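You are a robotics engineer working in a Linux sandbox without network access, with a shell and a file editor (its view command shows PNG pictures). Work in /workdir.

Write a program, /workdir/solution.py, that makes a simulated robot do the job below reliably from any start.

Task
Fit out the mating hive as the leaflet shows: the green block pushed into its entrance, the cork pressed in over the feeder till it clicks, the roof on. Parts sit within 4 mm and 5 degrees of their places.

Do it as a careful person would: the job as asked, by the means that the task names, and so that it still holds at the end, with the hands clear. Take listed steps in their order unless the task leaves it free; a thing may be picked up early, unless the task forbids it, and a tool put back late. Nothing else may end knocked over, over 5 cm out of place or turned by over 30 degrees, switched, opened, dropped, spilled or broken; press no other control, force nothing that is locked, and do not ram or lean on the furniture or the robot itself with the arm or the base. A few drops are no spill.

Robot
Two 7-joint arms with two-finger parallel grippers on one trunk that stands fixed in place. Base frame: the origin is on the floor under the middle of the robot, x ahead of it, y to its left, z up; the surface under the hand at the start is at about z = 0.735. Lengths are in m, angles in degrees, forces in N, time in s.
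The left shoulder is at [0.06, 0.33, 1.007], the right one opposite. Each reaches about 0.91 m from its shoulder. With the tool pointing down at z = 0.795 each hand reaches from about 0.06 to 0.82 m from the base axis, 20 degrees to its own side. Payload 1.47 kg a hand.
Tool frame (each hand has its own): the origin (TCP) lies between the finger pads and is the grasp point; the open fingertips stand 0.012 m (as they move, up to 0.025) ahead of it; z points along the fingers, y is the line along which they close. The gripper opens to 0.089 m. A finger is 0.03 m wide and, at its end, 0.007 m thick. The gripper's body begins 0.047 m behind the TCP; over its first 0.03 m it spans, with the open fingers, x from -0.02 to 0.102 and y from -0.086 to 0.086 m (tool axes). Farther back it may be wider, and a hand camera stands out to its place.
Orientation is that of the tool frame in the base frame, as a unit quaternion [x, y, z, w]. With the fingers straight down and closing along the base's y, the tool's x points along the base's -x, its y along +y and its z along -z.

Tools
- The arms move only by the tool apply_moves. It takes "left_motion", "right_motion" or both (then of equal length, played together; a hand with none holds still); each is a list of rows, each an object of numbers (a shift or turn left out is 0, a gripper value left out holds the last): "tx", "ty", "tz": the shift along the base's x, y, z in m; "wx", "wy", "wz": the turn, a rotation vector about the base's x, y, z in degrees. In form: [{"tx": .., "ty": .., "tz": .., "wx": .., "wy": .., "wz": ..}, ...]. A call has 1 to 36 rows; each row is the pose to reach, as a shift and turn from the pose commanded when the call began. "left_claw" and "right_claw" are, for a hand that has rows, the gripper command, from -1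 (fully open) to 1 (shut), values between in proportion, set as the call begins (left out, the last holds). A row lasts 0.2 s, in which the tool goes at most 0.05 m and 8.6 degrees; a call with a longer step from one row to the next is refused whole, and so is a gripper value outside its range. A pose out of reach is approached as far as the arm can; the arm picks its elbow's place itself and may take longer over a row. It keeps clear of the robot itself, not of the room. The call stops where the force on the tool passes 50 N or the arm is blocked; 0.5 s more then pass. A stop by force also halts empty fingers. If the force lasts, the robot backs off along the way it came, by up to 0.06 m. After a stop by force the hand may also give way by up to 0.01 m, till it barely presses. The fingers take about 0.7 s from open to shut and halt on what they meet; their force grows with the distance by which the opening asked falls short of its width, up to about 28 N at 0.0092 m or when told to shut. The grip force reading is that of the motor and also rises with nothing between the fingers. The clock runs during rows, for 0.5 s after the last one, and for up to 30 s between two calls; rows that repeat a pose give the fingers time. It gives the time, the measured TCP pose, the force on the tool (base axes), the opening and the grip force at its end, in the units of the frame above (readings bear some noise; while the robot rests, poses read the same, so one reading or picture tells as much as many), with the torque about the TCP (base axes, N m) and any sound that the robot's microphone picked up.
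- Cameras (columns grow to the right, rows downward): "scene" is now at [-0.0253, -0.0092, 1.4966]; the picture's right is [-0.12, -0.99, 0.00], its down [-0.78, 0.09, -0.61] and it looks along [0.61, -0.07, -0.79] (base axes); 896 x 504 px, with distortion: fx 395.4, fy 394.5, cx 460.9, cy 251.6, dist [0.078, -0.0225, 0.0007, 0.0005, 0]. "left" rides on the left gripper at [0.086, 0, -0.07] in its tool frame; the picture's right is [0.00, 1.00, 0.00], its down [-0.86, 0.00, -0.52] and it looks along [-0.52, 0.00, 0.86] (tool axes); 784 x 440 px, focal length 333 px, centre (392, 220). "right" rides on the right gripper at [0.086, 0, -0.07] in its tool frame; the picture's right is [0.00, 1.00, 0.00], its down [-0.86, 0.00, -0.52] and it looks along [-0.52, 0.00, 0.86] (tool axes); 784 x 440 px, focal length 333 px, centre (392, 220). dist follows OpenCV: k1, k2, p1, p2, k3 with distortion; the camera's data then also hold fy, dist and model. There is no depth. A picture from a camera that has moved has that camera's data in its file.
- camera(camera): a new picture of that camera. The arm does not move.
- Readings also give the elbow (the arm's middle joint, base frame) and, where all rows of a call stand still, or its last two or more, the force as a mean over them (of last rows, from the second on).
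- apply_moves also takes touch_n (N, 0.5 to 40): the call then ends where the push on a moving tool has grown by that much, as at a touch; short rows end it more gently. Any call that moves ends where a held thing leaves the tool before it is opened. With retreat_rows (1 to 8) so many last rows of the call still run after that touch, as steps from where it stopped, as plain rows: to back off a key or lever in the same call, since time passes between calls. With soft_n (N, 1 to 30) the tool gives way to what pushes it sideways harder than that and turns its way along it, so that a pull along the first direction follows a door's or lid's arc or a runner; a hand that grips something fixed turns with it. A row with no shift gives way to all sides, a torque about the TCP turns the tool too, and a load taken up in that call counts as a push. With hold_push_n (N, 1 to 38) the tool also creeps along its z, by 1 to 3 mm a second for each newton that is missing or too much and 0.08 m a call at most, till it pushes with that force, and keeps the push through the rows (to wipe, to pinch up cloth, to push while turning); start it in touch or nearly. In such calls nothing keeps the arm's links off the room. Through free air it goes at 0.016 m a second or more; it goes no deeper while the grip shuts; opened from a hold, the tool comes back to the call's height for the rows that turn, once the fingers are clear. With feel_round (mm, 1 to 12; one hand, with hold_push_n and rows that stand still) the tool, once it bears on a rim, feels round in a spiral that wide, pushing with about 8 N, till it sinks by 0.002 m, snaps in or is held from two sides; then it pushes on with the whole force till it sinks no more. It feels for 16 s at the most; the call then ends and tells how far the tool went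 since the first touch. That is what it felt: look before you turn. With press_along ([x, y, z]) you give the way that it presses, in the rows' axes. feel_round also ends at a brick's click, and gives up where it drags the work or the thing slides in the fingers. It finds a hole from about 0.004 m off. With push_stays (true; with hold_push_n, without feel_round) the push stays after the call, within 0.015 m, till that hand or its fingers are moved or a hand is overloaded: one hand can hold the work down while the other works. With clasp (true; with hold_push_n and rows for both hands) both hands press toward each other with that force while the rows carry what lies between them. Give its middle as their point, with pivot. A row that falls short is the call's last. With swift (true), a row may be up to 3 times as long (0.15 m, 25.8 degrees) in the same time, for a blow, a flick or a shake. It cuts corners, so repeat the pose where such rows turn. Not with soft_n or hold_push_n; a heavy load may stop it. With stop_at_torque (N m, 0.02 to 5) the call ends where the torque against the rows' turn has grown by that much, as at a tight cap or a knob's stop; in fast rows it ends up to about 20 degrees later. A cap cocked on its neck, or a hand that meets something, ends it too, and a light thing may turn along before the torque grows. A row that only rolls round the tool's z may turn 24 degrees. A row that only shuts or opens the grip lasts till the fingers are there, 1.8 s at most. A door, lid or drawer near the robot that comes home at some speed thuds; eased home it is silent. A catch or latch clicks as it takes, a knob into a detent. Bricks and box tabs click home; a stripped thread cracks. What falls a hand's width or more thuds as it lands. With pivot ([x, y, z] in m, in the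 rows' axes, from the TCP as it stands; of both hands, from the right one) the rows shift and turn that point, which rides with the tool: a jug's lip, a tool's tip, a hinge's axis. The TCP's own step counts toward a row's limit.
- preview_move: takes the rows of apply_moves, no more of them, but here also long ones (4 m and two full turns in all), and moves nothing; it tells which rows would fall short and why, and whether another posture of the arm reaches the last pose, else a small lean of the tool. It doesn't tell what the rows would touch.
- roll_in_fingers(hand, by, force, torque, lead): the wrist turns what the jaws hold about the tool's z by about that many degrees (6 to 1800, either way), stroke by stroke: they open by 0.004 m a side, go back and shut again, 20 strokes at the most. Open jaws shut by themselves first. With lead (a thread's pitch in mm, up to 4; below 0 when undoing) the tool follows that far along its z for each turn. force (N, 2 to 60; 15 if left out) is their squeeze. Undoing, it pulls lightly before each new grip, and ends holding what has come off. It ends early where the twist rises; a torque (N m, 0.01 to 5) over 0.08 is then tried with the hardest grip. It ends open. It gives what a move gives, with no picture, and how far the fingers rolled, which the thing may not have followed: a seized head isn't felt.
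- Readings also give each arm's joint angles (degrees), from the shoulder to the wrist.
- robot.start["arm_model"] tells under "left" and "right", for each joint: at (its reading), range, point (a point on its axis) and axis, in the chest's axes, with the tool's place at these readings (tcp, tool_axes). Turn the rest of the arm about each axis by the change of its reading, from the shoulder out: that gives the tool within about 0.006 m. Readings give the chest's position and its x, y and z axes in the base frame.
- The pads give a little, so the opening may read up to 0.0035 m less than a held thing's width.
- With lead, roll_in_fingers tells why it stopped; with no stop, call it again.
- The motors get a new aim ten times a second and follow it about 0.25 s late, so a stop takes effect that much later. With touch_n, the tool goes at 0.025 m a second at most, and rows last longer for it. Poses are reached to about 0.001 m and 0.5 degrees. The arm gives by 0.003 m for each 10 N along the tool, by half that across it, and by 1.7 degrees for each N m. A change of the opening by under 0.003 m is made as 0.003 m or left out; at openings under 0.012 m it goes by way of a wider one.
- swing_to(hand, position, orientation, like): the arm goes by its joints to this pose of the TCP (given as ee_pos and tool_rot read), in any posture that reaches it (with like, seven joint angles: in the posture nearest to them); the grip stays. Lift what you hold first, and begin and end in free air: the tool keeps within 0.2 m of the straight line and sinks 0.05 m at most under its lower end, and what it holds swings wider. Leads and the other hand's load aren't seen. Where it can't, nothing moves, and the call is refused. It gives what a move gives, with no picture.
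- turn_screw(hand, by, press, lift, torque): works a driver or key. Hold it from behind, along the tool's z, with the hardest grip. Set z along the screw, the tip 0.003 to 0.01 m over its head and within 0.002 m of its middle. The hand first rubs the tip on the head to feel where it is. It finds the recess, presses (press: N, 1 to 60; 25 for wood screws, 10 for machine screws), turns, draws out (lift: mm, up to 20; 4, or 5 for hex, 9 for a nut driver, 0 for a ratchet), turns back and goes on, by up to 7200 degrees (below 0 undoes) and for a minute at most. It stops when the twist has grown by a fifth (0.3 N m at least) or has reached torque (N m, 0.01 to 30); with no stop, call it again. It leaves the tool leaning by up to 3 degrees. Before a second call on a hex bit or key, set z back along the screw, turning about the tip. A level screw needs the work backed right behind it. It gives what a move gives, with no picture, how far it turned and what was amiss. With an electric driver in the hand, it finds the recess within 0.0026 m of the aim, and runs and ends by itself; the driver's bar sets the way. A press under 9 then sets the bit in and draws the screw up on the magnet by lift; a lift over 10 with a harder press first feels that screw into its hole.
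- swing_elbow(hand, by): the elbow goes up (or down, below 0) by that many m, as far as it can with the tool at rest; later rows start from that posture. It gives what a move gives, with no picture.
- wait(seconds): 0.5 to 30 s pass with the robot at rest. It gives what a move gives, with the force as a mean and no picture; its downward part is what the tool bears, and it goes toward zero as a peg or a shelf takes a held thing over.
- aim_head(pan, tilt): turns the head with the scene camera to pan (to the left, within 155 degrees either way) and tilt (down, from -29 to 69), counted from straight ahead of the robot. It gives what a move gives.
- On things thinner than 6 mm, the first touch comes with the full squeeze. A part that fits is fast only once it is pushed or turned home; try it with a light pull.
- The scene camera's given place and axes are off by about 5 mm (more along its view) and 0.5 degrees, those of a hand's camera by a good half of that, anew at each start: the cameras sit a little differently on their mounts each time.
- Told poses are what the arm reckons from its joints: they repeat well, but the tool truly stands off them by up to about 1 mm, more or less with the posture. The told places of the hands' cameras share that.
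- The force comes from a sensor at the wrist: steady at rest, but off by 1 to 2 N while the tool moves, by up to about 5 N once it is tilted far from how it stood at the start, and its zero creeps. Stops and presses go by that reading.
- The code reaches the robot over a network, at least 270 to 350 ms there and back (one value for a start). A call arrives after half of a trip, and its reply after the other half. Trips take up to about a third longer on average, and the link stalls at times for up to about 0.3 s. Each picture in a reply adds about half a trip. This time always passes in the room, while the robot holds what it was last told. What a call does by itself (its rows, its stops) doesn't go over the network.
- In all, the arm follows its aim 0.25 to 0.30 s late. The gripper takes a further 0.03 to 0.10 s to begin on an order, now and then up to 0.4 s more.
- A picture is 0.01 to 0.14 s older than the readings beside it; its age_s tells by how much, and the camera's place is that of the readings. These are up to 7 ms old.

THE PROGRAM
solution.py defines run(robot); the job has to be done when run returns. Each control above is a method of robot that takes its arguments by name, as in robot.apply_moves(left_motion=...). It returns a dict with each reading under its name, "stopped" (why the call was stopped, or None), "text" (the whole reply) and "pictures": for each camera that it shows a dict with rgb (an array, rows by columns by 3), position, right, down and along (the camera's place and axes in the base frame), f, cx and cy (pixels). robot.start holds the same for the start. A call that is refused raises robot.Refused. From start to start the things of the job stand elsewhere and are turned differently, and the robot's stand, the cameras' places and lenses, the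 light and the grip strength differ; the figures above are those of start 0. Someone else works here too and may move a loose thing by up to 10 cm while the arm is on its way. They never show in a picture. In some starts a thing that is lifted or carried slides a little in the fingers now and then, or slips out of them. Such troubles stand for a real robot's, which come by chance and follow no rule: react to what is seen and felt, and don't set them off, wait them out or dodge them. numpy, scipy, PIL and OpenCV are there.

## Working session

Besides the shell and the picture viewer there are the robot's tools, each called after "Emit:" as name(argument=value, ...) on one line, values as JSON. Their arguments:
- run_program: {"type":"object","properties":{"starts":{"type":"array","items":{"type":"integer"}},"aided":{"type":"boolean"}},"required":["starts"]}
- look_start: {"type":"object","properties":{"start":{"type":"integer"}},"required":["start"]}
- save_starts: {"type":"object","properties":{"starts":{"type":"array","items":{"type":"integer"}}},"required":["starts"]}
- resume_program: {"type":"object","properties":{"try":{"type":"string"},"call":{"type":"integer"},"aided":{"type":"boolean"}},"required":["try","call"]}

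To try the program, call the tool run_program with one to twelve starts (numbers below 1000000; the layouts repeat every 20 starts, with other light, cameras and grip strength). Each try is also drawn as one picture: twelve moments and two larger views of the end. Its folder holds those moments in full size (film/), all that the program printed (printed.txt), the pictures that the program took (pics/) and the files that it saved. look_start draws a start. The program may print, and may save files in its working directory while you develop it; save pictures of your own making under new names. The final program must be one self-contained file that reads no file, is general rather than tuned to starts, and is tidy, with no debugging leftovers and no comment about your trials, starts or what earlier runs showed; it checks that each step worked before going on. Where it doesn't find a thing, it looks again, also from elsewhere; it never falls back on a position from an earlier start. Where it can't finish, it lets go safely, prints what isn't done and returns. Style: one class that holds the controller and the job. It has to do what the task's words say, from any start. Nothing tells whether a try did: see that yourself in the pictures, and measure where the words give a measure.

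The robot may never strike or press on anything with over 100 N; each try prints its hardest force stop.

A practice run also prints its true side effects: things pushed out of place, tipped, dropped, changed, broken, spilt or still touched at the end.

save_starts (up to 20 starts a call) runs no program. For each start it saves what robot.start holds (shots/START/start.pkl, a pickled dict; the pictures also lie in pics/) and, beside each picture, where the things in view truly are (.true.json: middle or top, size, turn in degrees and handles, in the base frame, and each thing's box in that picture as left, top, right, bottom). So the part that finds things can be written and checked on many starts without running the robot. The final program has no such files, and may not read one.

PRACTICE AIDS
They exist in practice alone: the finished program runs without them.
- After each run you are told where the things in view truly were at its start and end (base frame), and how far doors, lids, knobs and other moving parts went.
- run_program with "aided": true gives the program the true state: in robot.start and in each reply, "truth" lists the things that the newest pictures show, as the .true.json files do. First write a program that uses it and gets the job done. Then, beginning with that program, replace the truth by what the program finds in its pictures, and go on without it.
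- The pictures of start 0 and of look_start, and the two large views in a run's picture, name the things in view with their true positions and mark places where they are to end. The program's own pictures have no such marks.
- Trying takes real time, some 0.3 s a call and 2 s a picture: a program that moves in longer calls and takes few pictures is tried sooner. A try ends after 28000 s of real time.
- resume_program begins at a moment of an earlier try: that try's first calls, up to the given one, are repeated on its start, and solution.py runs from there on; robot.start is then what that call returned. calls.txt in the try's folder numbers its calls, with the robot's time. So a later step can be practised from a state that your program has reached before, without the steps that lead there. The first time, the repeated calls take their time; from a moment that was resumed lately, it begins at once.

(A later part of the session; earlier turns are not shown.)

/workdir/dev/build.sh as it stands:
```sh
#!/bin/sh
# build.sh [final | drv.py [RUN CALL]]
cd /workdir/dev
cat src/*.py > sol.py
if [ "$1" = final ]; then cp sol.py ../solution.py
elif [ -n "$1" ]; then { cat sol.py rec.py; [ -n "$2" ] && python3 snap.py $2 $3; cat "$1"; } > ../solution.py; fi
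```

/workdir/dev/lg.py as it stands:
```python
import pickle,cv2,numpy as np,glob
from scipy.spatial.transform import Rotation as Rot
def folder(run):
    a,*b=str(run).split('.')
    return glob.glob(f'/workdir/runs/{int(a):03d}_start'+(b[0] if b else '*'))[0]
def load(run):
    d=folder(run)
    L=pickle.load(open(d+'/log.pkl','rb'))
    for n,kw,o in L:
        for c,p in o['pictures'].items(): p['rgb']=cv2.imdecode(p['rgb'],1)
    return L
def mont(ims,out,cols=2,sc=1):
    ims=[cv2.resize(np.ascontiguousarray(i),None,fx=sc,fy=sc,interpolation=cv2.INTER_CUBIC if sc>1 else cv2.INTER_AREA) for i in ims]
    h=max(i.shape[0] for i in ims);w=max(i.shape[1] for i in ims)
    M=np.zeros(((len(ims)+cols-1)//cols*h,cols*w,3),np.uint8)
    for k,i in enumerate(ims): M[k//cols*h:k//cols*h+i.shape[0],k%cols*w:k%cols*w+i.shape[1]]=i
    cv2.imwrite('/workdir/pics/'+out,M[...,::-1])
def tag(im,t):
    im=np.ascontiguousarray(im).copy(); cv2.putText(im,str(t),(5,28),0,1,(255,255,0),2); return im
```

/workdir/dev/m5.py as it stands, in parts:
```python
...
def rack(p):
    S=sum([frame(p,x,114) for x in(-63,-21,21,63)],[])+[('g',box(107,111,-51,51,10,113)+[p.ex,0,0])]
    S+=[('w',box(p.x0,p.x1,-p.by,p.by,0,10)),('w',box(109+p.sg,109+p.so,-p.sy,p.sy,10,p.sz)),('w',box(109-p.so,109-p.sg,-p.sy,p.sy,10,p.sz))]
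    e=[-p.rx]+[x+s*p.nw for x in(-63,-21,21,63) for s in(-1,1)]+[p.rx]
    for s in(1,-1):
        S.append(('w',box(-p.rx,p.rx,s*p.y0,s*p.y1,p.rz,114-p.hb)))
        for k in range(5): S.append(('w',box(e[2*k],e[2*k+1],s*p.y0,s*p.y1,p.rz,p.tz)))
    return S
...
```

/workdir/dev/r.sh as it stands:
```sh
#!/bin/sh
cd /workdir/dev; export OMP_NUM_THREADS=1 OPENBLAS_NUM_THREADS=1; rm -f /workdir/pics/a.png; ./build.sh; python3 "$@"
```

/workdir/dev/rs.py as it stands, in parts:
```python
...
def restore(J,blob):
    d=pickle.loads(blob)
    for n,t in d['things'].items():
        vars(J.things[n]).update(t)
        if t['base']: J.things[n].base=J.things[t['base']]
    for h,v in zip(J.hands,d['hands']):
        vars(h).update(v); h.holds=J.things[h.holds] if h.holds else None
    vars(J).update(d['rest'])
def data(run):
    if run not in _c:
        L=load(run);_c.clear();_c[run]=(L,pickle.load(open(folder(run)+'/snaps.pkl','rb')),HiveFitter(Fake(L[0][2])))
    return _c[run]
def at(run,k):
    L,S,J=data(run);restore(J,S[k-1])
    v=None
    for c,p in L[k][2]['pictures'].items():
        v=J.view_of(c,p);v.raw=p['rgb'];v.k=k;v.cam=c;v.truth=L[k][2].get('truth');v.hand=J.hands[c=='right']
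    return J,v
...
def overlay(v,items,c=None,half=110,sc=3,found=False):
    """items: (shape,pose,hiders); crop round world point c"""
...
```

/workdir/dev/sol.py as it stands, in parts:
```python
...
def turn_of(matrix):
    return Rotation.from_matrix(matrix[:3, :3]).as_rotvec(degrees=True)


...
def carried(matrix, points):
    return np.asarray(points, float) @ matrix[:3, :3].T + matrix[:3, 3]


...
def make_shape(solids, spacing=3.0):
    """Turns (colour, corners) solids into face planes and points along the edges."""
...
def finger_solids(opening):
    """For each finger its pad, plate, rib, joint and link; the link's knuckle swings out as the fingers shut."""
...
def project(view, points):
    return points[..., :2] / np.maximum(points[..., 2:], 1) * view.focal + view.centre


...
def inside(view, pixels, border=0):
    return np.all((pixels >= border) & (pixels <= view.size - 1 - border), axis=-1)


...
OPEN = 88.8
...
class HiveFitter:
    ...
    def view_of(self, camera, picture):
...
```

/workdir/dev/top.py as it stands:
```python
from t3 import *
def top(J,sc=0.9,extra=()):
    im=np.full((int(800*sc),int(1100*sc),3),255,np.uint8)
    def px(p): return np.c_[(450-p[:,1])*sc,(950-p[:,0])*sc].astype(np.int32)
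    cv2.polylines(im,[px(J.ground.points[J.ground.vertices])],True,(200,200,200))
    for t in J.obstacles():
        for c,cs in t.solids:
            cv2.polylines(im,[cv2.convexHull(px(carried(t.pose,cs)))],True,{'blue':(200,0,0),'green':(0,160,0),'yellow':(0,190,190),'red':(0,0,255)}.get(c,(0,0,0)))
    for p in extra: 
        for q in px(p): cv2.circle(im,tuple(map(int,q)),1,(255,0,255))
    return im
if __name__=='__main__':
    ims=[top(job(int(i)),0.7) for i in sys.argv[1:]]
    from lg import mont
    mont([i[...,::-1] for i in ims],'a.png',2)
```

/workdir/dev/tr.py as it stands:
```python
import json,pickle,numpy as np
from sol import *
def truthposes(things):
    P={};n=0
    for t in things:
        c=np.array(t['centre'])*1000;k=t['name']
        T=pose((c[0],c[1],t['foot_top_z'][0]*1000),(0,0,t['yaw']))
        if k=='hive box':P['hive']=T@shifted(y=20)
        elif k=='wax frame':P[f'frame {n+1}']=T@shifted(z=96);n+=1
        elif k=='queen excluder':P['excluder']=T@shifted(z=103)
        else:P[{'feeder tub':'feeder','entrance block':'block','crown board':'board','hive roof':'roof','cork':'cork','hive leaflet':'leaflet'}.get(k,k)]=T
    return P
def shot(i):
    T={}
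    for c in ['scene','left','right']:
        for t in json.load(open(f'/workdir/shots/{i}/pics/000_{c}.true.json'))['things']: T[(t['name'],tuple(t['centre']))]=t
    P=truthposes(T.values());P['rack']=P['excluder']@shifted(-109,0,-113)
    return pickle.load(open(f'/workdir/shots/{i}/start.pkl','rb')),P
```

View /workdir/runs/017_start6/film.png

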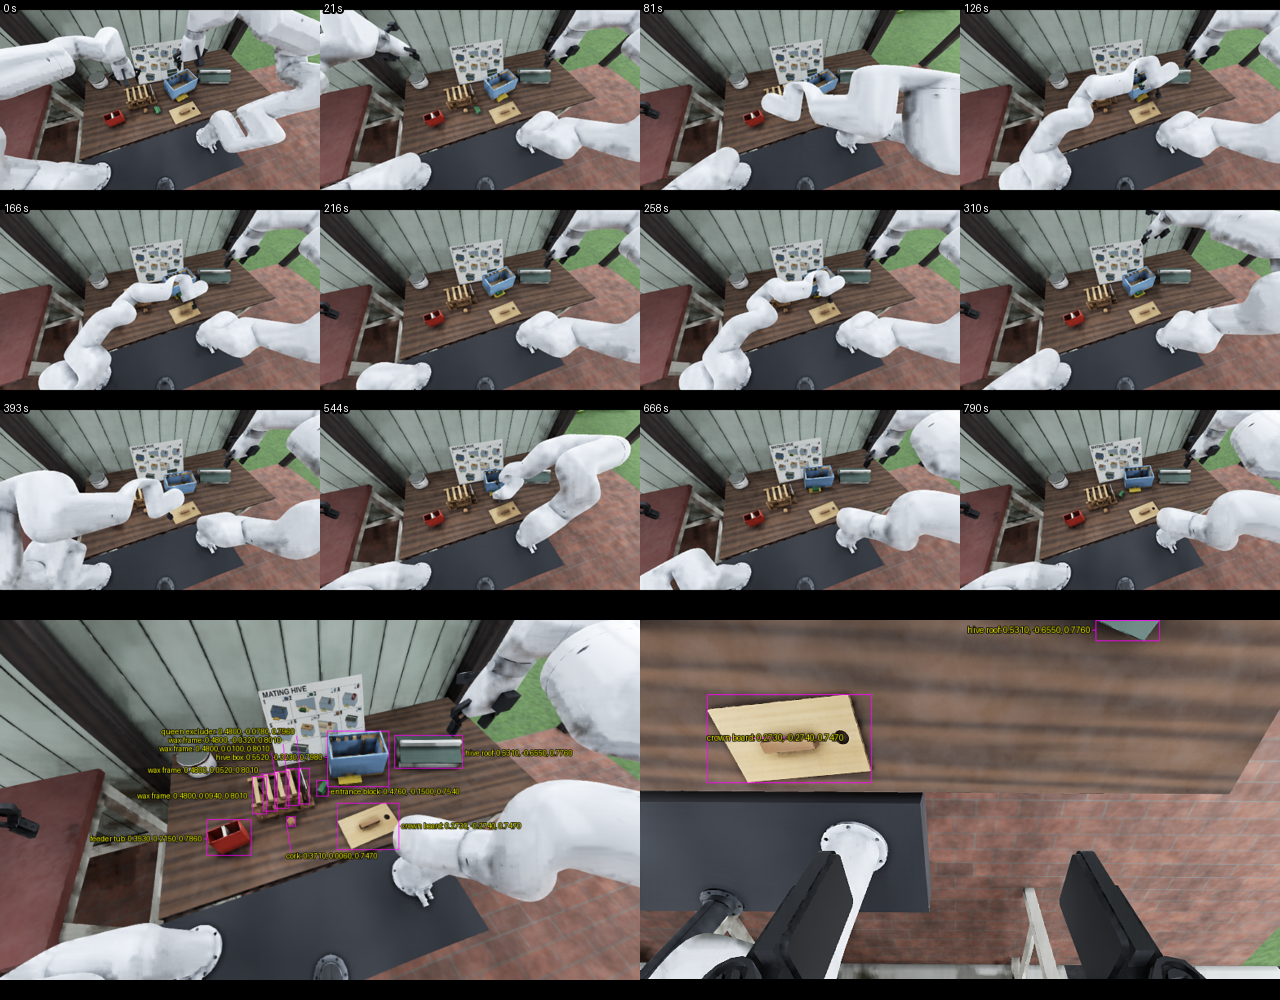

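```bash
cd /workdir/dev; cat > x.py <<'E'
from rs import *
def six(T): return '[%.1f %.1f %.1f | %.2f %.2f %.2f]'%(*T[:3,3],*turn_of(T))
import glob
for d in sorted(glob.glob('/workdir/runs/01[247]_start*')):
    S=pickle.load(open(d+'/snaps.pkl','rb'));s=pickle.loads(S[max(S)])
    print(d[-12:],[six(h['mount']) for h in s['hands']])
L,S,J=data('17.6')
ims=[]
for k,(n,kw,o) in enumerate(L[:15]):
    if 'left' in o['pictures']:
        restore(J,S[20]);h=J.hands[0];v=J.view_of('left',o['pictures']['left']);v.raw=o['pictures']['left']['rgb'];v.k=k
        pads=make_shape([s for k,s in enumerate(finger_solids(OPEN)) if k % 5 < 3], 1.0)
        ims.append(overlay(v,[(pads,h.pose,[])],half=(392,220),sc=1.3));print(k,o.get('left_grip_width'))
mont(ims,'a.png',1)
E
./r.sh x.py
```

```text
s/012_start0 ['[-0.4 -1.3 -2.9 | 0.23 -0.36 -0.04]', '[2.3 0.3 5.5 | -0.15 -0.19 -0.28]']
s/012_start1 ['[-0.0 0.2 1.0 | 0.11 0.17 0.38]', '[-0.4 1.6 -1.6 | 0.06 -0.00 0.02]']
/012_start11 ['[3.5 0.3 -3.2 | 0.02 -0.20 0.18]', '[-0.6 -0.5 0.3 | -0.05 0.12 0.17]']
/012_start12 ['[-2.0 1.0 -2.2 | -0.11 0.18 -0.25]', '[-1.5 -0.9 -3.4 | -0.09 -0.05 0.05]']
s/012_start3 ['[0.0 0.0 0.0 | 0.00 0.00 0.00]', '[0.0 0.0 0.0 | 0.00 0.00 0.00]']
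s/012_start5 ['[0.2 -0.5 -0.4 | -0.14 -0.14 -0.21]', '[0.9 -1.4 -5.0 | 0.01 0.22 -0.00]']
s/014_start0 ['[-0.5 -1.2 -2.9 | 0.25 -0.34 -0.05]', '[2.2 0.3 5.5 | -0.15 -0.17 -0.29]']
s/014_start1 ['[-0.0 0.2 1.0 | 0.12 0.18 0.39]', '[-0.5 1.6 -1.6 | 0.07 0.04 0.00]']
/014_start14 ['[0.7 -1.5 -3.0 | 0.05 -0.18 0.09]', '[0.3 1.0 -1.4 | 0.34 -0.17 -0.09]']
/014_start15 ['[-0.8 -0.8 1.7 | 0.09 0.21 0.52]', '[4.4 -0.0 6.2 | -0.24 -0.02 -0.32]']
/014_start16 ['[-0.7 0.0 4.9 | 0.18 -0.03 0.39]', '[3.7 0.4 0.2 | -0.17 0.34 0.12]']
s/014_start2 ['[1.2 -0.3 8.4 | 0.09 0.01 0.01]', '[-0.3 1.6 -1.0 | 0.17 -0.03 0.03]']
s/014_start3 ['[-2.6 -1.1 3.8 | 0.04 -0.09 -0.24]', '[-1.7 -0.9 3.2 | -0.24 0.26 -0.07]']
s/014_start4 ['[-0.4 -0.5 -6.1 | 0.05 0.14 0.12]', '[-0.4 1.1 4.5 | -0.04 -0.28 0.16]']
s/014_start6 ['[-0.4 1.7 -6.2 | 0.04 -0.13 0.03]', '[0.9 -0.6 3.0 | -0.14 0.26 -0.08]']
s/014_start8 ['[-3.3 0.4 0.8 | -0.28 0.07 -0.05]', '[-0.8 1.9 -4.6 | 0.07 0.34 -0.16]']
s/017_start0 ['[-0.5 -1.3 -2.9 | 0.22 -0.36 -0.05]', '[2.2 0.3 5.5 | -0.15 -0.18 -0.28]']
/017_start14 ['[0.7 -1.5 -3.0 | 0.03 -0.19 0.09]', '[0.3 1.1 -1.5 | 0.38 -0.19 -0.09]']
/017_start15 ['[-0.7 -0.7 1.7 | 0.09 0.20 0.53]', '[4.5 -0.0 6.3 | -0.26 -0.04 -0.29]']
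s/017_start6 ['[-0.4 -2.7 1.1 | 0.07 -0.15 -0.03]', '[0.8 -0.6 2.9 | -0.13 0.28 -0.10]']
s/017_start8 ['[-3.2 0.4 0.8 | -0.28 0.06 -0.05]', '[-0.8 1.9 -4.6 | 0.06 0.34 -0.18]']
0 0.0888
7 None
9 None
```

View /workdir/pics/a.png

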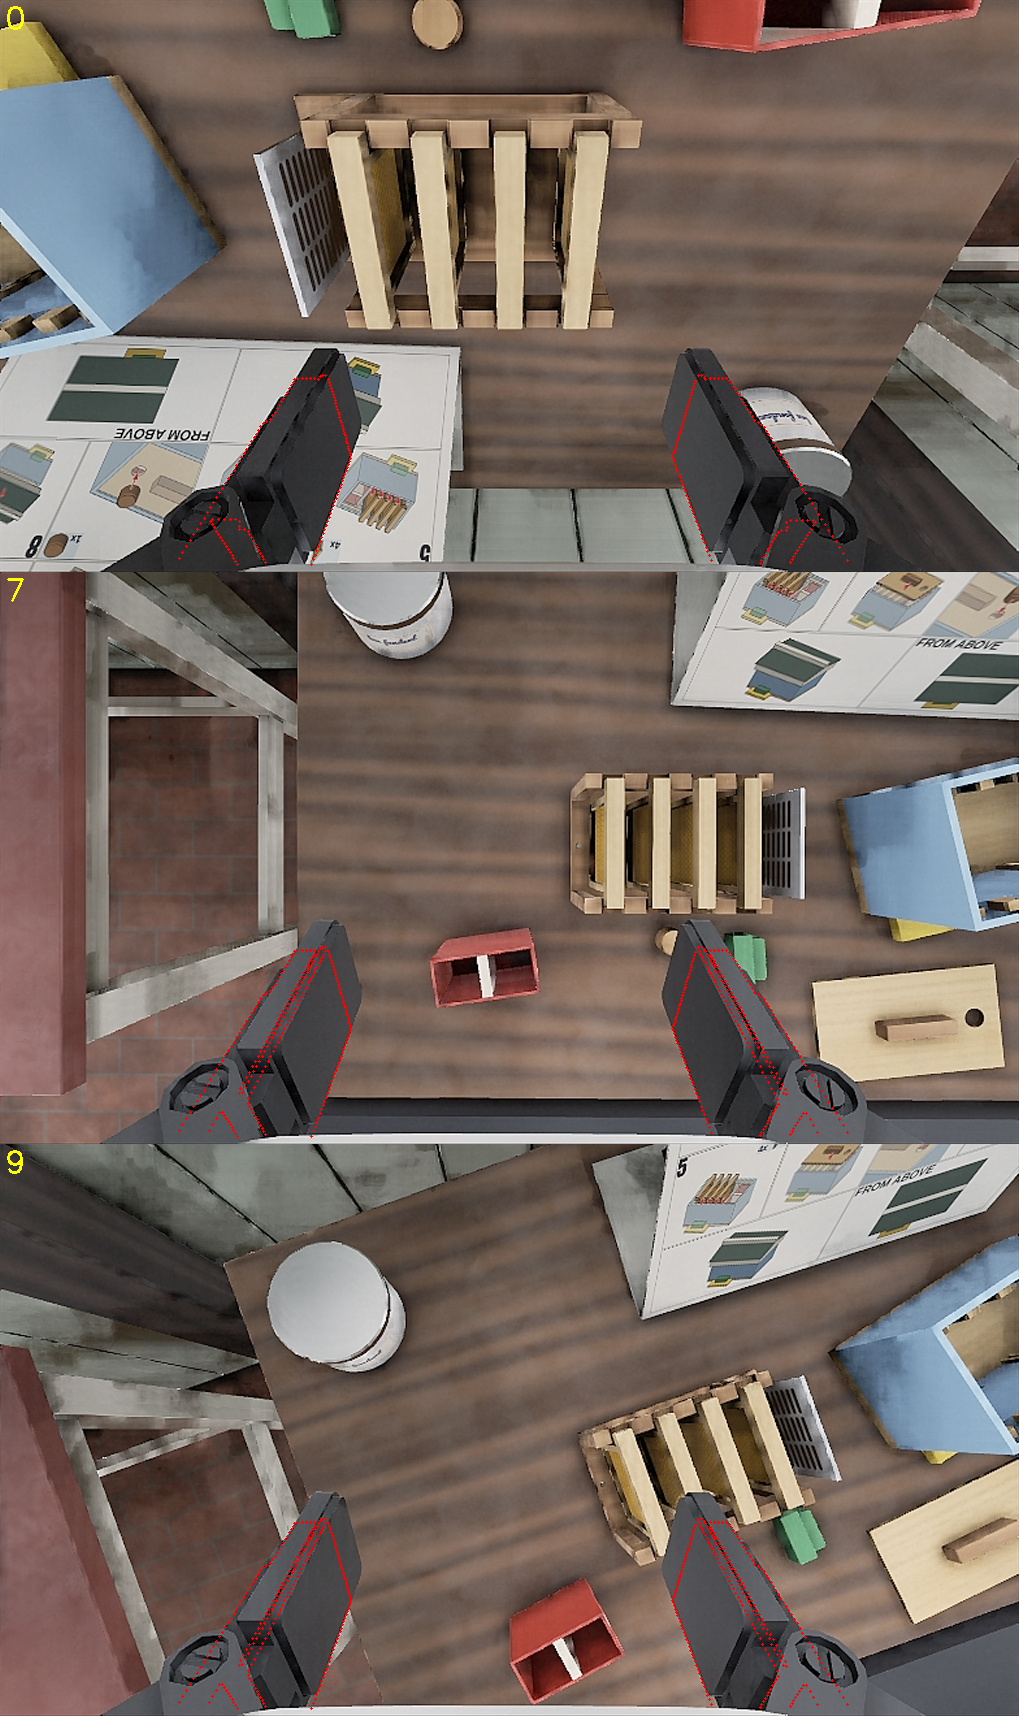

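```bash
cd /workdir/dev; cut -c1-230 ../runs/017_start8/dev.txt | head -120
```

```text
14 t29 survey cpu 27 hive err -1.2 -0.3 0.5 yaw -0.1 tilt 0; rack no truth; leaflet err -19.4 -0.7 1.6 yaw 0.4 tilt 0; block err -1.8 -0.1 -0.1 yaw 0.2 tilt 0; feeder err -1.0 -0.7 0.0 yaw 0.2 tilt 0; board err -1.3 -0.0 0.5 yaw 0
14 t29 PLAN block : block left lean 0 cost 2.6 to [400.8 101.8 735.0 | 0.0 0.0 -45.0] cpu 4
   17 t66 obs block moved 2.1 0.4 sh 0.96 col 0.97 n 140 err 0.2 0.3 -0.1 yaw -0.2 tilt 0
   20 t78 took w57.9 [ 0.1  0.3 -0.1]
   HEARD 21 thud
   STOP 21 stopped in row 8 (left hand): the held thing left the tool; the commanded pose is now the measured one
!! SETBACK 21 the block slipped out of the fingers
   39 t131 PIN block [376.6 159.6 785. ] [378.2 159.1 755.3 | 160.2 79.5 1.1] slant 179 err -0.5 -0.0 -1.7 yaw -0.2 tilt 180 cpu 7
39 t131 survey cpu 21 hive err -0.1 2.5 0.4 yaw 0.0 tilt 0; rack no truth; leaflet no truth; block err -0.5 -0.0 -1.7 yaw -0.2 tilt 180; feeder err 0.8 0.4 0.2 yaw 0.4 tilt 0; board err 1.8 2.8 0.2 yaw 0.0 tilt 0; cork err -0.3 -1
39 t131 PLAN block : block right lean 135 cost 5.3 to [393.0 34.5 754.0 | -41.8 100.8 -100.8] cpu 2
   43 t150 obs block moved 0.8 0.4 sh 1.00 col 1.00 n 97 err -0.8 -0.6 -1.4 yaw 0.2 tilt 180
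   47 t165 took w57.9 [-0.1 -0.6 -0.1]
   51 t174 held [-0.0 0.1 -0.5 | -0.1 0.7 0.1] w57.9 err -0.6 -0.8 -0.7 yaw -0.0 tilt 89
   54 t185 let go at [-151.7 -125.7 18.4 | -82.9 41.6 -41.0] [ 0.2 -0.4  0.1]
57 t190 PLAN block : hive left lean 0 cost 0.2 to [538.7 -197.7 735.4 | -0.1 0.1 -172.0] cpu 54
   63 t235 obs hive moved 3.8 0.3 sh 0.76 col 0.91 n 574 err -0.3 -1.1 -0.3 yaw -0.3 tilt 0
   66 t241 took w16.0 [0.3 0.6 0.2]
   67 t245 let go at [0.0 -0.0 0.0 | -0.0 -0.0 0.0] [ 0.6  0.2 -0.8]
   72 t253 obs hive moved 0.8 0.3 sh 0.75 col 0.91 n 584 err -0.8 -0.5 -0.2 yaw -0.1 tilt 0
72 t253 PLAN block : block right lean 45 cost 6.6 to [400.8 1.8 735.0 | -0.0 -0.0 -135.0] cpu 2
   76 t266 obs block moved 1.2 0.3 sh 0.87 col 0.98 n 71 err -0.9 -0.4 -0.3 yaw -0.3 tilt 90
   80 t280 took w57.9 [ 0.6 -0.3  0.6]
   83 t286 held [-0.8 0.0 -0.6 | 0.1 0.3 -0.1] w57.9 err -1.2 -0.7 0.4 yaw -0.2 tilt 0
   86 t296 let go at [110.5 -215.1 -0.9 | 0.4 0.3 36.9] [ 0.4 -0.5  0. ]
89 t301 PLAN block : block right lean 16 cost 1.6  cpu 1
   95 t316 obs block moved 0.3 0.1 sh 0.81 col 0.94 n 116 err -0.4 -1.3 -0.3 yaw -0.1 tilt 0
   98 t327 took w57.9 [ 0.  -0.2 -0.2]
   101 t332 held [-0.3 0.1 -2.2 | 0.0 2.3 -0.0] w57.9 err -0.8 0.9 1.2 yaw -0.1 tilt 0
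   101 t332 obs hive moved 0.9 0.2 sh 0.95 col 0.94 n 599 err -0.1 -0.5 -0.1 yaw 0.1 tilt 0
   104 t340 held [0.1 -0.0 -0.3 | 0.1 0.2 -0.1] w57.9 err -0.9 0.9 1.4 yaw -0.1 tilt 2
   107 t347 let go at [-35.6 -70.2 15.0 | 0.2 0.4 -0.2] [ 0.   1.1 -0.8]
   112 t354 inspect [-33.6 -89.0 13.7 | 0.2 0.3 1.2] err -1.3 0.7 1.9 yaw -0.4 tilt 0 | hive err 0.0 -0.7 0.1 yaw 0.4 tilt 0
   119 t373 inspect [-33.9 -70.9 12.0 | -0.0 0.0 0.2] err -1.2 -0.0 0.1 yaw 0.3 tilt 0 | hive err -0.5 -0.3 0.1 yaw 0.1 tilt 0
119 t373 PLAN excluder : excluder right lean 0 cost 0.5  cpu 0
   125 t386 obs excluder moved 2.8 0.1 sh 0.81 col 0.97 n 167 err -3.2 -0.4 -0.5 yaw -0.2 tilt 0
   128 t394 took w3.8 [ 0.2 -0.1 -0.2]
   131 t399 held [1.9 -0.1 -0.9 | 0.0 -0.2 -0.1] w3.8 err -0.9 -0.4 -0.5 yaw 0.2 tilt 0
   131 t399 obs hive moved 0.5 0.1 sh 0.83 col 0.92 n 791 err -0.5 -0.7 0.2 yaw 0.2 tilt 0
   135 t412 let go at [44.2 -0.0 114.8 | 0.0 -0.1 0.0] [ 0.1 -0.3  0.1]
   140 t420 inspect [44.8 0.0 114.3 | 0.0 0.1 -0.1] err -0.9 -0.5 0.1 yaw 0.1 tilt 0 | hive err -0.6 -0.8 0.2 yaw 0.2 tilt 0
140 t420 PLAN feeder : feeder left lean 8 cost 4.1  cpu 0
   146 t434 obs feeder moved 2.2 0.1 sh 0.84 col 0.87 n 268 err -0.2 -1.4 -0.7 yaw 0.3 tilt 0
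   149 t442 took w9.9 [ 0.6 -0.2  0.1]
   152 t448 held [-0.8 -0.1 0.7 | -0.1 -0.1 0.1] w9.9 err -0.2 -0.5 -1.2 yaw -0.6 tilt 0
   152 t448 obs hive moved 1.3 0.2 sh 0.64 col 0.84 n 348 err 0.6 -0.4 -0.1 yaw 0.0 tilt 0
   156 t461 let go at [76.3 0.3 11.4 | 0.2 -0.0 0.3] [ 0.3 -0.2  0.3]
   161 t468 inspect [75.8 -0.6 11.3 | -0.0 -0.2 0.3] err 0.2 0.4 -0.9 yaw -0.6 tilt 0 | hive err 0.4 -0.2 -0.3 yaw 0.1 tilt 0
161 t468 PLAN frame 1 : frame 1 right lean 0 cost 3.1  cpu 0
   164 t479 obs frame 1 moved 0.7 0.2 sh 1.00 col 1.00 n 122 err -0.9 -0.6 -0.4 yaw 0.1 tilt 0
   167 t485 took w16.0 [ 0.  -0.7 -0.2]
   STOP 169 stopped in row 14 (right hand): the held thing left the tool; the commanded pose is now the measured one
!! SETBACK 169 the frame 1 slipped out of the fingers
   189 t540 PIN frame 1 [ 624.1 -210.6  785. ] [627.6 -237.0 900.3 | 30.6 2.0 6.8] slant 31 err -0.5 -0.8 -0.0 yaw 0.0 tilt 31 cpu 10
189 t540 survey cpu 24 hive err -1.1 -0.5 0.5 yaw 0.2 tilt 0; rack no truth; leaflet err -23.4 2.3 1.6 yaw 0.4 tilt 0; frame 1 err -0.5 -0.8 -0.0 yaw 0.0 tilt 31; board err 1.3 3.1 0.1 yaw 0.0 tilt 0; cork err -0.1 -1.7 -0.0 yaw 9
189 t540 PLAN frame 1 : frame 1 right lean 0 cost 2.0  cpu 0
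   196 t563 obs frame 1 moved 0.8 0.2 sh 0.64 col 0.72 n 262 err -0.5 -1.3 -0.6 yaw 0.2 tilt 31
   199 t572 took w16.0 [ 0.7 -0.6  0.8]
   202 t575 held [1.3 0.2 1.1 | 0.6 0.0 -0.1] w16.0 err -1.0 -0.7 0.3 yaw 0.2 tilt 1
   202 t575 obs hive moved 0.4 0.0 sh 0.80 col 0.86 n 809 err -1.3 -0.8 0.6 yaw 0.2 tilt 0
   205 t582 held [0.1 0.0 0.3 | -0.0 -0.3 0.0] w16.0 err -0.5 -0.5 0.1 yaw 0.1 tilt 0
   207 t588 let go at [-84.1 -0.2 116.9 | 0.3 0.1 179.8] [-0.3 -0.7  0.5]
   212 t594 inspect [-83.2 -0.6 115.0 | 0.1 -0.0 179.9] err -0.4 -0.9 -0.5 yaw 0.2 tilt 0 | hive err -0.3 -0.7 0.3 yaw 0.2 tilt 0
212 t594 PLAN frame 2 : frame 2 right lean 15 cost 1.1  cpu 0
   218 t608 obs frame 2 moved 1.4 0.1 sh 1.00 col 1.00 n 122 err -0.6 -0.4 -0.2 yaw 0.1 tilt 0
   221 t615 took w16.0 [ 0.3 -0.7 -0.4]
   224 t621 held [-0.1 -0.0 0.4 | -0.0 -0.0 0.0] w16.0 err -1.3 0.0 -0.7 yaw 0.2 tilt 0
   224 t621 obs hive moved 0.3 0.0 sh 0.69 col 0.80 n 735 err -0.2 -0.4 0.4 yaw 0.3 tilt 0
   227 t628 held [0.2 -0.0 -0.3 | 0.0 0.2 -0.1] w16.0 err -1.1 -0.5 -0.2 yaw 0.3 tilt 0
   232 t636 held [-0.1 0.0 -0.2 | -0.0 -0.2 0.0] w16.0 err -1.1 0.4 0.3 yaw 0.3 tilt 1
   232 t636 obs hive moved 0.3 0.1 sh 0.70 col 0.80 n 763 err -0.5 -0.4 0.2 yaw 0.3 tilt 0
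   235 t642 held [0.1 0.0 -0.1 | 0.0 0.0 -0.1] w16.0 err -0.9 -0.3 0.7 yaw 0.4 tilt 1
   237 t648 let go at [18.6 0.6 116.0 | -0.2 -0.1 -179.8] [ 0.3 -0.8  0.1]
   242 t654 inspect [18.4 1.2 115.8 | 0.1 -0.3 -179.9] err -0.6 -0.6 0.1 yaw 0.4 tilt 0 | hive err -0.5 -0.7 0.3 yaw 0.2 tilt 0
242 t654 PLAN frame 3 : frame 3 right lean 30 cost 1.9  cpu 0
   248 t670 obs frame 3 moved 1.4 0.1 sh 1.00 col 1.00 n 108 err -0.6 -0.4 -0.1 yaw 0.1 tilt 0
   251 t676 took w16.0 [ 0.3 -1.1 -0.1]
   254 t682 held [0.3 0.1 -0.8 | 0.0 -0.2 -0.0] w16.0 err -0.8 -0.9 -0.2 yaw 0.3 tilt 0
   254 t682 obs hive moved 0.3 0.1 sh 0.67 col 0.74 n 661 err -0.4 -0.4 0.4 yaw 0.2 tilt 0
   257 t690 held [0.3 -0.0 -0.7 | 0.0 -0.1 -0.0] w16.0 err -0.8 -0.9 0.0 yaw 0.3 tilt 0
   259 t697 let go at [-49.5 -0.4 116.3 | 0.2 -0.1 -179.9] [ 0.6 -0.8  0.1]
   264 t703 inspect [-49.6 -0.4 115.0 | 0.1 -0.0 -179.9] err -1.0 -0.6 -0.7 yaw 0.3 tilt 0 | hive err -0.4 -0.5 0.3 yaw 0.2 tilt 0
264 t703 PLAN frame 4 : frame 4 left lean 30 cost 1.9  cpu 0
   270 t717 obs frame 4 moved 1.6 0.1 sh 0.99 col 0.97 n 121 err -0.1 -0.2 -0.7 yaw -0.1 tilt 0
   273 t725 took w16.0 [ 0.5 -0.2 -0.2]
   276 t731 held [-0.9 -0.1 0.6 | -0.0 -0.4 0.1] w16.0 err -0.3 -0.2 0.5 yaw -0.6 tilt 0
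   276 t731 obs hive moved 0.9 0.1 sh 0.52 col 0.62 n 550 err -0.2 -1.1 -0.5 yaw 0.1 tilt 0
   279 t740 held [0.2 -0.1 -0.6 | -0.0 0.0 0.1] w16.0 err -0.3 0.2 1.2 yaw -0.2 tilt 0
   284 t749 held [0.1 0.0 -0.1 | -0.1 0.4 0.1] w16.0 err -0.8 0.2 1.2 yaw 0.1 tilt 2
   284 t749 obs hive moved 0.5 0.1 sh 0.52 col 0.62 n 556 err 0.0 -1.2 -0.5 yaw 0.1 tilt 0
   287 t757 held [0.1 -0.0 -0.5 | -0.0 0.1 0.0] w16.0 err -0.2 1.0 2.2 yaw 0.1 tilt 1
   289 t763 let go at [-14.7 0.3 118.7 | 0.0 -0.2 -0.0] [ 0.1 -0.6 -0.5]
   294 t769 inspect [-14.4 0.8 115.6 | -0.0 0.2 0.2] err -0.4 -1.0 -0.7 yaw 0.3 tilt 0 | hive err -0.0 -0.9 -0.4 yaw 0.1 tilt 0
294 t769 PLAN board : board right lean 0 cost 0.6  cpu 0
   297 t780 obs board moved 3.7 0.1 sh 0.96 col 0.99 n 273 err -0.8 0.1 0.2 yaw 0.1 tilt 0
   300 t790 took w17.9 [-0.4 -0.5  0.5]
   303 t796 held [-0.2 -0.0 0.2 | -0.1 -0.1 0.0] w17.9 err -0.9 -0.6 0.5 yaw 0.5 tilt 0
   303 t796 obs hive moved 1.2 0.1 sh 0.62 col 0.75 n 374 err -0.5 -1.1 0.6 yaw 0.0 tilt 0
   306 t804 let go at [-0.0 -0.5 117.4 | -0.1 -0.0 0.0] [ 0.1 -0.5 -0.4]
   311 t810 inspect [0.0 -0.5 117.4 | -0.1 -0.2 -0.2] err -0.9 -0.1 0.2 yaw 0.1 tilt 0 | hive err -0.0 -0.8 0.8 yaw 0.3 tilt 0
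311 t810 PLAN cork : cork right lean 0 cost 0.8  cpu 1
   317 t824 obs cork moved 1.4 0.7 sh 0.76 col 0.96 n 65 err 0.4 -0.4 -0.0 yaw -9.8 tilt 0
   320 t836 took w29.4 [ 0.1 -0.4 -0.6]
   323 t842 held [-0.6 -0.0 0.3 | 0.0 -0.2 -0.0] w29.4 err -0.3 -0.2 0.3 yaw -9.5 tilt 0
   323 t842 obs hive moved 0.5 0.0 sh 0.78 col 0.96 n 225 err -0.2 -0.4 0.6 yaw 0.3 tilt 0
   326 t849 let go at [77.1 -0.7 118.8 | -0.5 -0.1 139.8] [ 0.  -0.3 -0.4]
   331 t854 inspect [77.0 -0.7 118.1 | -0.4 -0.0 139.8] err -0.4 -0.8 -1.3 yaw -9.9 tilt 0 | hive err 0.1 -0.3 0.6 yaw 0.2 tilt 0
   HEARD 336 snap
337 t867 PLAN roof : roof right lean 0 cost 0.4  cpu 0
   343 t878 obs roof moved 0.5 0.1 sh 0.98 col 0.98 n 267 err -0.6 -1.0 0.4 yaw -0.4 tilt 0
   346 t888 took w17.9 [ 0.5 -0.7 -0.4]
   349 t892 held [0.1 0.0 -0.1 | -0.0 -0.0 0.0] w17.9 err -0.9 -0.6 0.5 yaw 0.4 tilt 0
   349 t892 obs hive moved 0.3 0.1 sh 0.63 col 0.96 n 167 err -0.7 -0.3 0.4 yaw 0.2 tilt 0
   352 t902 let go at [-0.5 -0.2 112.6 | 0.1 -0.0 -179.6] [ 0.3 -0.5 -3. ]
   357 t908 inspect [-0.2 -0.1 112.0 | 0.1 -0.1 -179.7] err -1.3 -0.1 0.4 yaw 0.5 tilt 0 | hive err -0.7 -0.3 0.4 yaw 0.2 tilt 0
361 t919 END
```

```bash
cd /workdir/dev; cut -c1-200 ../runs/017_start14/dev.txt | head -120
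```

```text
14 t28 survey cpu 29 hive err -1.1 1.0 -0.9 yaw -0.1 tilt 0; rack no truth; leaflet no truth; block err -1.6 1.4 0.0 yaw -0.2 tilt 0; feeder err -1.2 -0.0 -0.0 yaw -0.0 tilt 0; board err -0.2 1.0 -0.0
14 t28 PLAN block : block right lean 30 cost 5.5  cpu 1
   16 t62 obs block moved 1.2 0.1 sh 0.83 col 1.00 n 101 err -0.5 1.3 -0.0 yaw -0.3 tilt 0
   19 t73 took w58.0 [0.8 0.2 0.4]
   22 t80 held [0.5 -0.0 0.7 | 0.0 0.4 -0.0] w58.0 err -0.1 1.6 -0.0 yaw -0.4 tilt 0
   22 t80 obs hive moved 1.5 0.1 sh 0.79 col 0.93 n 576 err -0.3 1.2 0.4 yaw -0.1 tilt 0
   25 t88 held [-1.7 0.2 1.7 | -0.0 -0.0 0.0] w58.0 err 0.9 1.9 -1.8 yaw -0.4 tilt 0
   28 t96 let go at [-35.3 -70.8 9.8 | 0.0 0.2 0.0] [ 0.7 -0.6 -0.1]
   33 t103 inspect [-35.1 -70.6 11.8 | -0.0 0.0 0.1] err -0.6 1.9 0.3 yaw -0.1 tilt 0 | hive err -0.1 1.3 0.6 yaw -0.2 tilt 0
33 t103 PLAN excluder : excluder right lean 0 cost 0.4  cpu 0
   36 t112 obs excluder moved 0.7 0.0 sh 0.70 col 0.95 n 143 err -1.9 1.7 0.4 yaw -0.1 tilt 0
   39 t118 took w4.1 [-0.3  0.5  0.2]
   STOP 40 stopped in row 5 (right hand): the held thing left the tool; the commanded pose is now the measured one
!! SETBACK 40 the excluder slipped out of the fingers
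   58 t171 PIN excluder [529.   69.5 785. ] [530.0 72.3 847.0 | -0.1 -0.0 -89.7] slant 0 err -1.0 0.2 -0.5 yaw 0.3 tilt 0 cpu 9
58 t171 survey cpu 23 hive err -0.1 1.7 0.1 yaw -0.3 tilt 0; rack no truth; leaflet err -20.9 3.1 1.6 yaw 0.0 tilt 0; excluder err -1.0 0.2 -0.5 yaw 0.3 tilt 0; feeder err -0.4 -0.0 -0.0 yaw -0.1 tilt
58 t171 PLAN excluder : excluder right lean 0 cost 0.4  cpu 0
   62 t192 obs excluder moved 0.4 0.1 sh 0.77 col 0.58 n 158 err -1.1 0.4 -0.2 yaw 0.2 tilt 0
   65 t200 took w4.1 [-0.2  0.1  0.3]
   68 t204 held [0.4 0.2 -0.4 | -0.1 -0.2 0.0] w4.1 err -0.5 0.9 -0.1 yaw -0.0 tilt 0
   68 t204 obs hive moved 0.6 0.2 sh 0.81 col 0.88 n 814 err -0.2 1.4 0.5 yaw -0.1 tilt 0
   72 t217 let go at [45.5 -0.4 115.1 | -0.3 -0.0 -180.0] [-0.7  0.1  0.8]
   77 t225 inspect [44.9 0.1 114.8 | -0.2 -0.1 -179.9] err 0.0 1.3 0.7 yaw -0.1 tilt 0 | hive err -0.2 1.7 0.4 yaw -0.2 tilt 0
77 t225 PLAN feeder : feeder left lean 0 cost 0.8  cpu 0
   80 t232 obs feeder moved 0.6 0.1 sh 0.94 col 0.93 n 295 err -0.6 0.2 -0.5 yaw 0.0 tilt 0
   83 t240 took w10.0 [ 0.  -0.1  0.4]
   86 t248 held [-0.1 0.2 0.1 | 0.1 -0.1 0.1] w10.0 err -0.1 0.1 -1.2 yaw 0.1 tilt 0
   86 t248 obs hive moved 1.8 0.0 sh 0.73 col 0.83 n 343 err -0.5 -0.1 0.1 yaw -0.2 tilt 0
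   90 t261 let go at [76.6 -0.3 10.7 | 0.4 -0.0 -179.8] [0.3 0.2 0.5]
   95 t267 inspect [75.6 -0.4 11.2 | 0.0 -0.0 -179.7] err -0.5 -0.4 -0.9 yaw 0.1 tilt 0 | hive err -0.6 -0.2 -0.0 yaw -0.2 tilt 0
95 t267 PLAN frame 1 : frame 1 right lean 0 cost 3.1  cpu 0
   98 t278 obs frame 1 moved 0.7 0.0 sh 0.98 col 1.00 n 120 err -0.6 1.2 -0.2 yaw -0.0 tilt 0
   101 t284 took w16.0 [-0.3 -0.1 -0.1]
   104 t290 held [1.7 0.1 -1.4 | 0.1 0.1 0.0] w16.0 err 0.1 0.8 -0.2 yaw 0.2 tilt 0
   104 t290 obs hive moved 1.4 0.1 sh 0.77 col 0.83 n 773 err -0.1 1.0 0.5 yaw -0.1 tilt 0
   107 t296 held [0.2 -0.0 -0.5 | 0.0 0.3 -0.0] w16.0 err 1.3 0.3 1.0 yaw 0.2 tilt 0
   109 t302 let go at [-82.3 -0.7 120.6 | 0.2 -0.2 -179.8] [ 0.  -0.1  0. ]
   114 t308 inspect [-82.1 0.0 115.9 | -0.1 0.0 -179.8] err 0.7 1.0 0.5 yaw -0.1 tilt 0 | hive err 0.1 1.3 0.4 yaw -0.2 tilt 0
114 t308 PLAN frame 2 : frame 2 right lean 15 cost 1.3  cpu 0
   116 t313 obs frame 2 moved 1.0 0.1 sh 0.98 col 1.00 n 120 err -0.2 1.1 0.3 yaw 0.1 tilt 0
   119 t319 took w16.0 [ 0.2  0.1 -0.1]
   122 t325 held [0.4 0.1 -0.8 | 0.0 0.3 -0.0] w16.0 err 0.3 0.6 0.6 yaw 0.0 tilt 0
   122 t325 obs hive moved 0.7 0.1 sh 0.67 col 0.80 n 699 err -0.5 1.3 0.7 yaw -0.2 tilt 0
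   125 t332 held [0.2 0.0 -0.4 | 0.0 0.4 -0.0] w16.0 err 1.8 1.2 0.8 yaw 0.1 tilt 0
   127 t338 let go at [-48.4 -0.0 117.2 | -0.2 -0.3 -179.8] [0.4 0.1 0.6]
   132 t344 inspect [-48.3 0.3 116.0 | -0.2 -0.1 -179.8] err 0.4 1.3 0.5 yaw 0.1 tilt 0 | hive err -0.2 1.4 0.3 yaw -0.1 tilt 0
132 t344 PLAN frame 3 : frame 3 left lean 15 cost 1.2  cpu 0
   135 t354 obs frame 3 moved 0.6 0.1 sh 1.00 col 0.98 n 122 err -1.1 0.6 -0.4 yaw 0.1 tilt 0
   138 t361 took w16.0 [-0.2 -0.3  0.1]
   141 t366 held [-0.3 0.1 1.1 | -0.0 -0.6 0.2] w16.0 err -0.4 -0.1 -1.6 yaw -0.3 tilt 0
   141 t366 obs hive moved 1.6 0.1 sh 0.78 col 0.76 n 938 err -0.3 -0.1 -0.0 yaw -0.2 tilt 0
   144 t373 held [0.5 0.0 -0.9 | 0.0 0.7 -0.1] w16.0 err 0.0 -0.4 0.2 yaw -0.2 tilt 0
   146 t379 let go at [-15.5 0.0 115.8 | -0.1 -0.1 180.0] [ 0.1 -0.4  0.7]
   151 t385 inspect [-15.3 0.7 115.1 | 0.3 -0.3 -179.9] err -0.1 0.3 -0.9 yaw -0.1 tilt 0 | hive err -0.2 0.5 -0.1 yaw -0.2 tilt 0
151 t385 PLAN frame 4 : frame 4 left lean 15 cost 1.1  cpu 0
   153 t391 obs frame 4 moved 0.4 0.0 sh 0.97 col 1.00 n 118 err -0.8 0.3 -0.3 yaw 0.0 tilt 0
   156 t397 took w16.0 [-0.2 -0.2  0.1]
   159 t402 held [0.2 0.0 -0.4 | -0.0 0.3 0.1] w16.0 err 0.4 -0.4 0.4 yaw -0.3 tilt 0
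   159 t402 obs hive moved 0.8 0.1 sh 0.77 col 0.74 n 920 err -0.6 -0.0 0.4 yaw -0.2 tilt 0
   162 t409 held [-0.2 0.1 0.5 | 0.0 -0.4 -0.2] w16.0 err -0.0 -0.9 -0.5 yaw -0.2 tilt 1
   164 t416 let go at [18.2 0.5 116.1 | 0.0 -0.1 179.9] [ 0.1 -0.7  0.3]
   169 t423 inspect [18.5 1.2 118.6 | -0.6 -1.1 -179.9] err 0.3 -0.3 2.7 yaw -0.1 tilt 0 | hive err -0.6 0.2 0.1 yaw -0.2 tilt 0
169 t423 PLAN board : board right lean 0 cost 0.9  cpu 0
   172 t434 obs board moved 1.2 0.1 sh 0.94 col 0.99 n 266 err -0.6 1.6 0.9 yaw -0.0 tilt 0
   175 t444 took w18.0 [ 0.   0.2 -0.1]
   179 t453 held [0.4 -0.0 5.2 | 0.1 -0.4 0.0] w18.0 err -0.3 -0.2 0.7 yaw -0.3 tilt 0
   179 t453 obs hive moved 1.1 0.1 sh 0.53 col 0.72 n 330 err -0.9 1.2 0.2 yaw -0.4 tilt 0
   186 t464 held [0.1 0.5 -0.0 | -0.5 -0.5 0.0] w18.0 err -0.9 0.3 0.3 yaw -0.2 tilt 1
   186 t464 obs hive moved 0.1 0.1 sh 0.51 col 0.76 n 324 err -0.9 1.3 0.3 yaw -0.3 tilt 0
   192 t475 held [0.1 -0.0 -0.0 | -0.2 -0.1 0.0] w18.0 err -1.3 1.0 0.3 yaw -0.1 tilt 1
   192 t475 obs hive moved 0.3 0.0 sh 0.53 col 0.72 n 339 err -1.2 1.4 0.2 yaw -0.3 tilt 0
   198 t486 held [0.0 -0.5 -0.0 | -0.0 -0.3 -0.1] w18.0 err -0.6 1.0 0.1 yaw -0.1 tilt 0
   198 t486 obs hive moved 0.4 0.0 sh 0.53 col 0.74 n 337 err -0.9 1.6 0.3 yaw -0.3 tilt 0
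   201 t493 let go at [0.5 -0.6 118.2 | -0.0 -0.2 0.1] [-0.4 -0.5 -0.6]
   206 t500 inspect [0.3 -0.8 117.4 | 0.1 -0.2 0.1] err -0.4 0.2 0.5 yaw -0.1 tilt 0 | hive err -0.7 1.5 1.0 yaw -0.2 tilt 0
206 t500 PLAN cork : cork left lean 0 cost 0.8  cpu 1
   209 t512 obs cork moved 1.7 2.5 sh 0.74 col 0.93 n 64 err 0.7 -0.1 -0.0 yaw -8.1 tilt 0
   212 t523 took w29.6 [ 0.1 -0.2 -0.2]
   215 t528 held [-0.4 0.0 2.6 | -0.0 -0.3 0.0] w28.7 err -0.7 -0.0 0.2 yaw -4.9 tilt 1
   215 t528 obs hive moved 1.2 0.0 sh 0.78 col 0.96 n 212 err -0.4 0.7 0.3 yaw -0.1 tilt 0
   218 t534 let go at [77.1 -0.4 119.3 | 0.9 0.3 -120.2] [-0.5 -0.2  0.5]
   223 t540 inspect [78.0 -0.7 118.5 | 0.3 -0.0 -119.9] err -0.6 0.4 -1.4 yaw -5.0 tilt 0 | hive err -0.5 0.2 0.1 yaw -0.1 tilt 0
   HEARD 230 snap
231 t556 PLAN roof : roof right lean 0 cost 0.4  cpu 0
   234 t564 obs roof moved 1.3 0.0 sh 0.97 col 0.97 n 206 err 0.2 0.9 0.9 yaw -0.1 tilt 0
   237 t573 took w18.0 [-1.7  0.2 -0.2]
   240 t580 held [0.1 0.0 4.9 | 0.1 -0.1 0.0] w18.0 err -0.2 0.7 0.1 yaw -0.1 tilt 0
   240 t580 obs hive moved 1.4 0.1 sh 0.64 col 0.95 n 181 err -0.4 1.5 0.6 yaw -0.3 tilt 0
   244 t590 let go at [0.4 0.4 112.1 | 0.1 -0.1 0.1] [-0.5  0.2 -2.2]
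   249 t597 inspect [0.5 0.6 111.9 | 0.1 0.1 0.1] err -0.4 1.8 0.5 yaw -0.2 tilt 0 | hive err -0.4 1.5 0.6 yaw -0.3 tilt 0
250 t603 END
```

```bash
cd /workdir/dev
cat > x.py <<'E'
from rs import *
import glob
for d in sorted(glob.glob('/workdir/runs/0*_start*')):
    try: t=open(d+'/dev.txt').read()
    except Exception: continue
    if 'left the tool' not in t and 'slipped' not in t: continue
    L=pickle.load(open(d+'/log.pkl','rb'))
    for k,(n,kw,o) in enumerate(L):
        if 'left the tool' in str(o.get('stopped')):
            side='left' if 'left_motion' in kw else 'right'
            j=max(i for i in range(k) if L[i][1].get(side+'_claw')==1.0)
            g=L[j][2]
            print(d[-12:],k,'grip call',j,'dt %.1f'%(o['time_s']-g['time_s']),'shift',1000*(np.array(o[side+'_ee_pos'])-g[side+'_ee_pos']),'w %.1f -> %.1f'%(1000*g[side+'_grip_width'],1000*o[side+'_grip_width']),o.get('heard'),o['stopped'][:20],len(kw[side+'_motion']))
E
./r.sh x.py
```

```text
s/012_start5 185 grip call 184 dt 2.2 shift [ -0.6   0.6 120.6] w 17.9 -> 0.0 None stopped in row 7 (le 8
s/014_start0 61 grip call 59 dt 4.2 shift [ 27.3 -69.6 141. ] w 9.9 -> 0.0 thud stopped in row 4 (ri 24
s/014_start0 79 grip call 77 dt 4.7 shift [  57.5 -148.5  142.3] w 9.9 -> 0.0 thud stopped in row 7 (ri 23
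s/014_start0 189 grip call 167 dt 48.3 shift [-87.   -6.8 120.7] w 16.1 -> 0.0 thud stopped in row 7 (le 11
s/014_start6 96 grip call 95 dt 1.9 shift [ 0.5 -0.2 79.5] w 16.1 -> 0.0 None stopped in row 5 (ri 7
s/017_start0 43 grip call 42 dt 2.1 shift [  0.   -0.6 107.2] w 4.0 -> 0.0 None stopped in row 6 (ri 7
/017_start14 40 grip call 39 dt 1.7 shift [ 0.6  0.3 81.8] w 4.1 -> 0.0 None stopped in row 5 (ri 7
s/017_start8 21 grip call 20 dt 2.8 shift [  0.7  -0.1 142.5] w 57.9 -> 26.2 thud stopped in row 8 (le 8
s/017_start8 169 grip call 167 dt 6.1 shift [  95.8 -324.6  122.7] w 16.0 -> 0.0 None stopped in row 14 (r 14
```

```bash
cd /workdir/dev; cat > x.py <<'E'
from rs import *
ims=[]
for run,ks in (('17.0',range(44,62)),):
    L,S,J=data(run)
    for k in ks:
        if L[k][2]['pictures'] and 'scene' not in L[k][2]['pictures']:
            J,v=at(run,k);c=carried(J.rack.pose,(109,0,60));u=project(v,carried(inv(v.pose),c))
            if inside(v,u,30): ims.append(overlay(v,[],c,half=(95,95),sc=2.6))
mont(ims[-6:],'a.png',3)
E
./r.sh x.py
```

```text
(no output)
```

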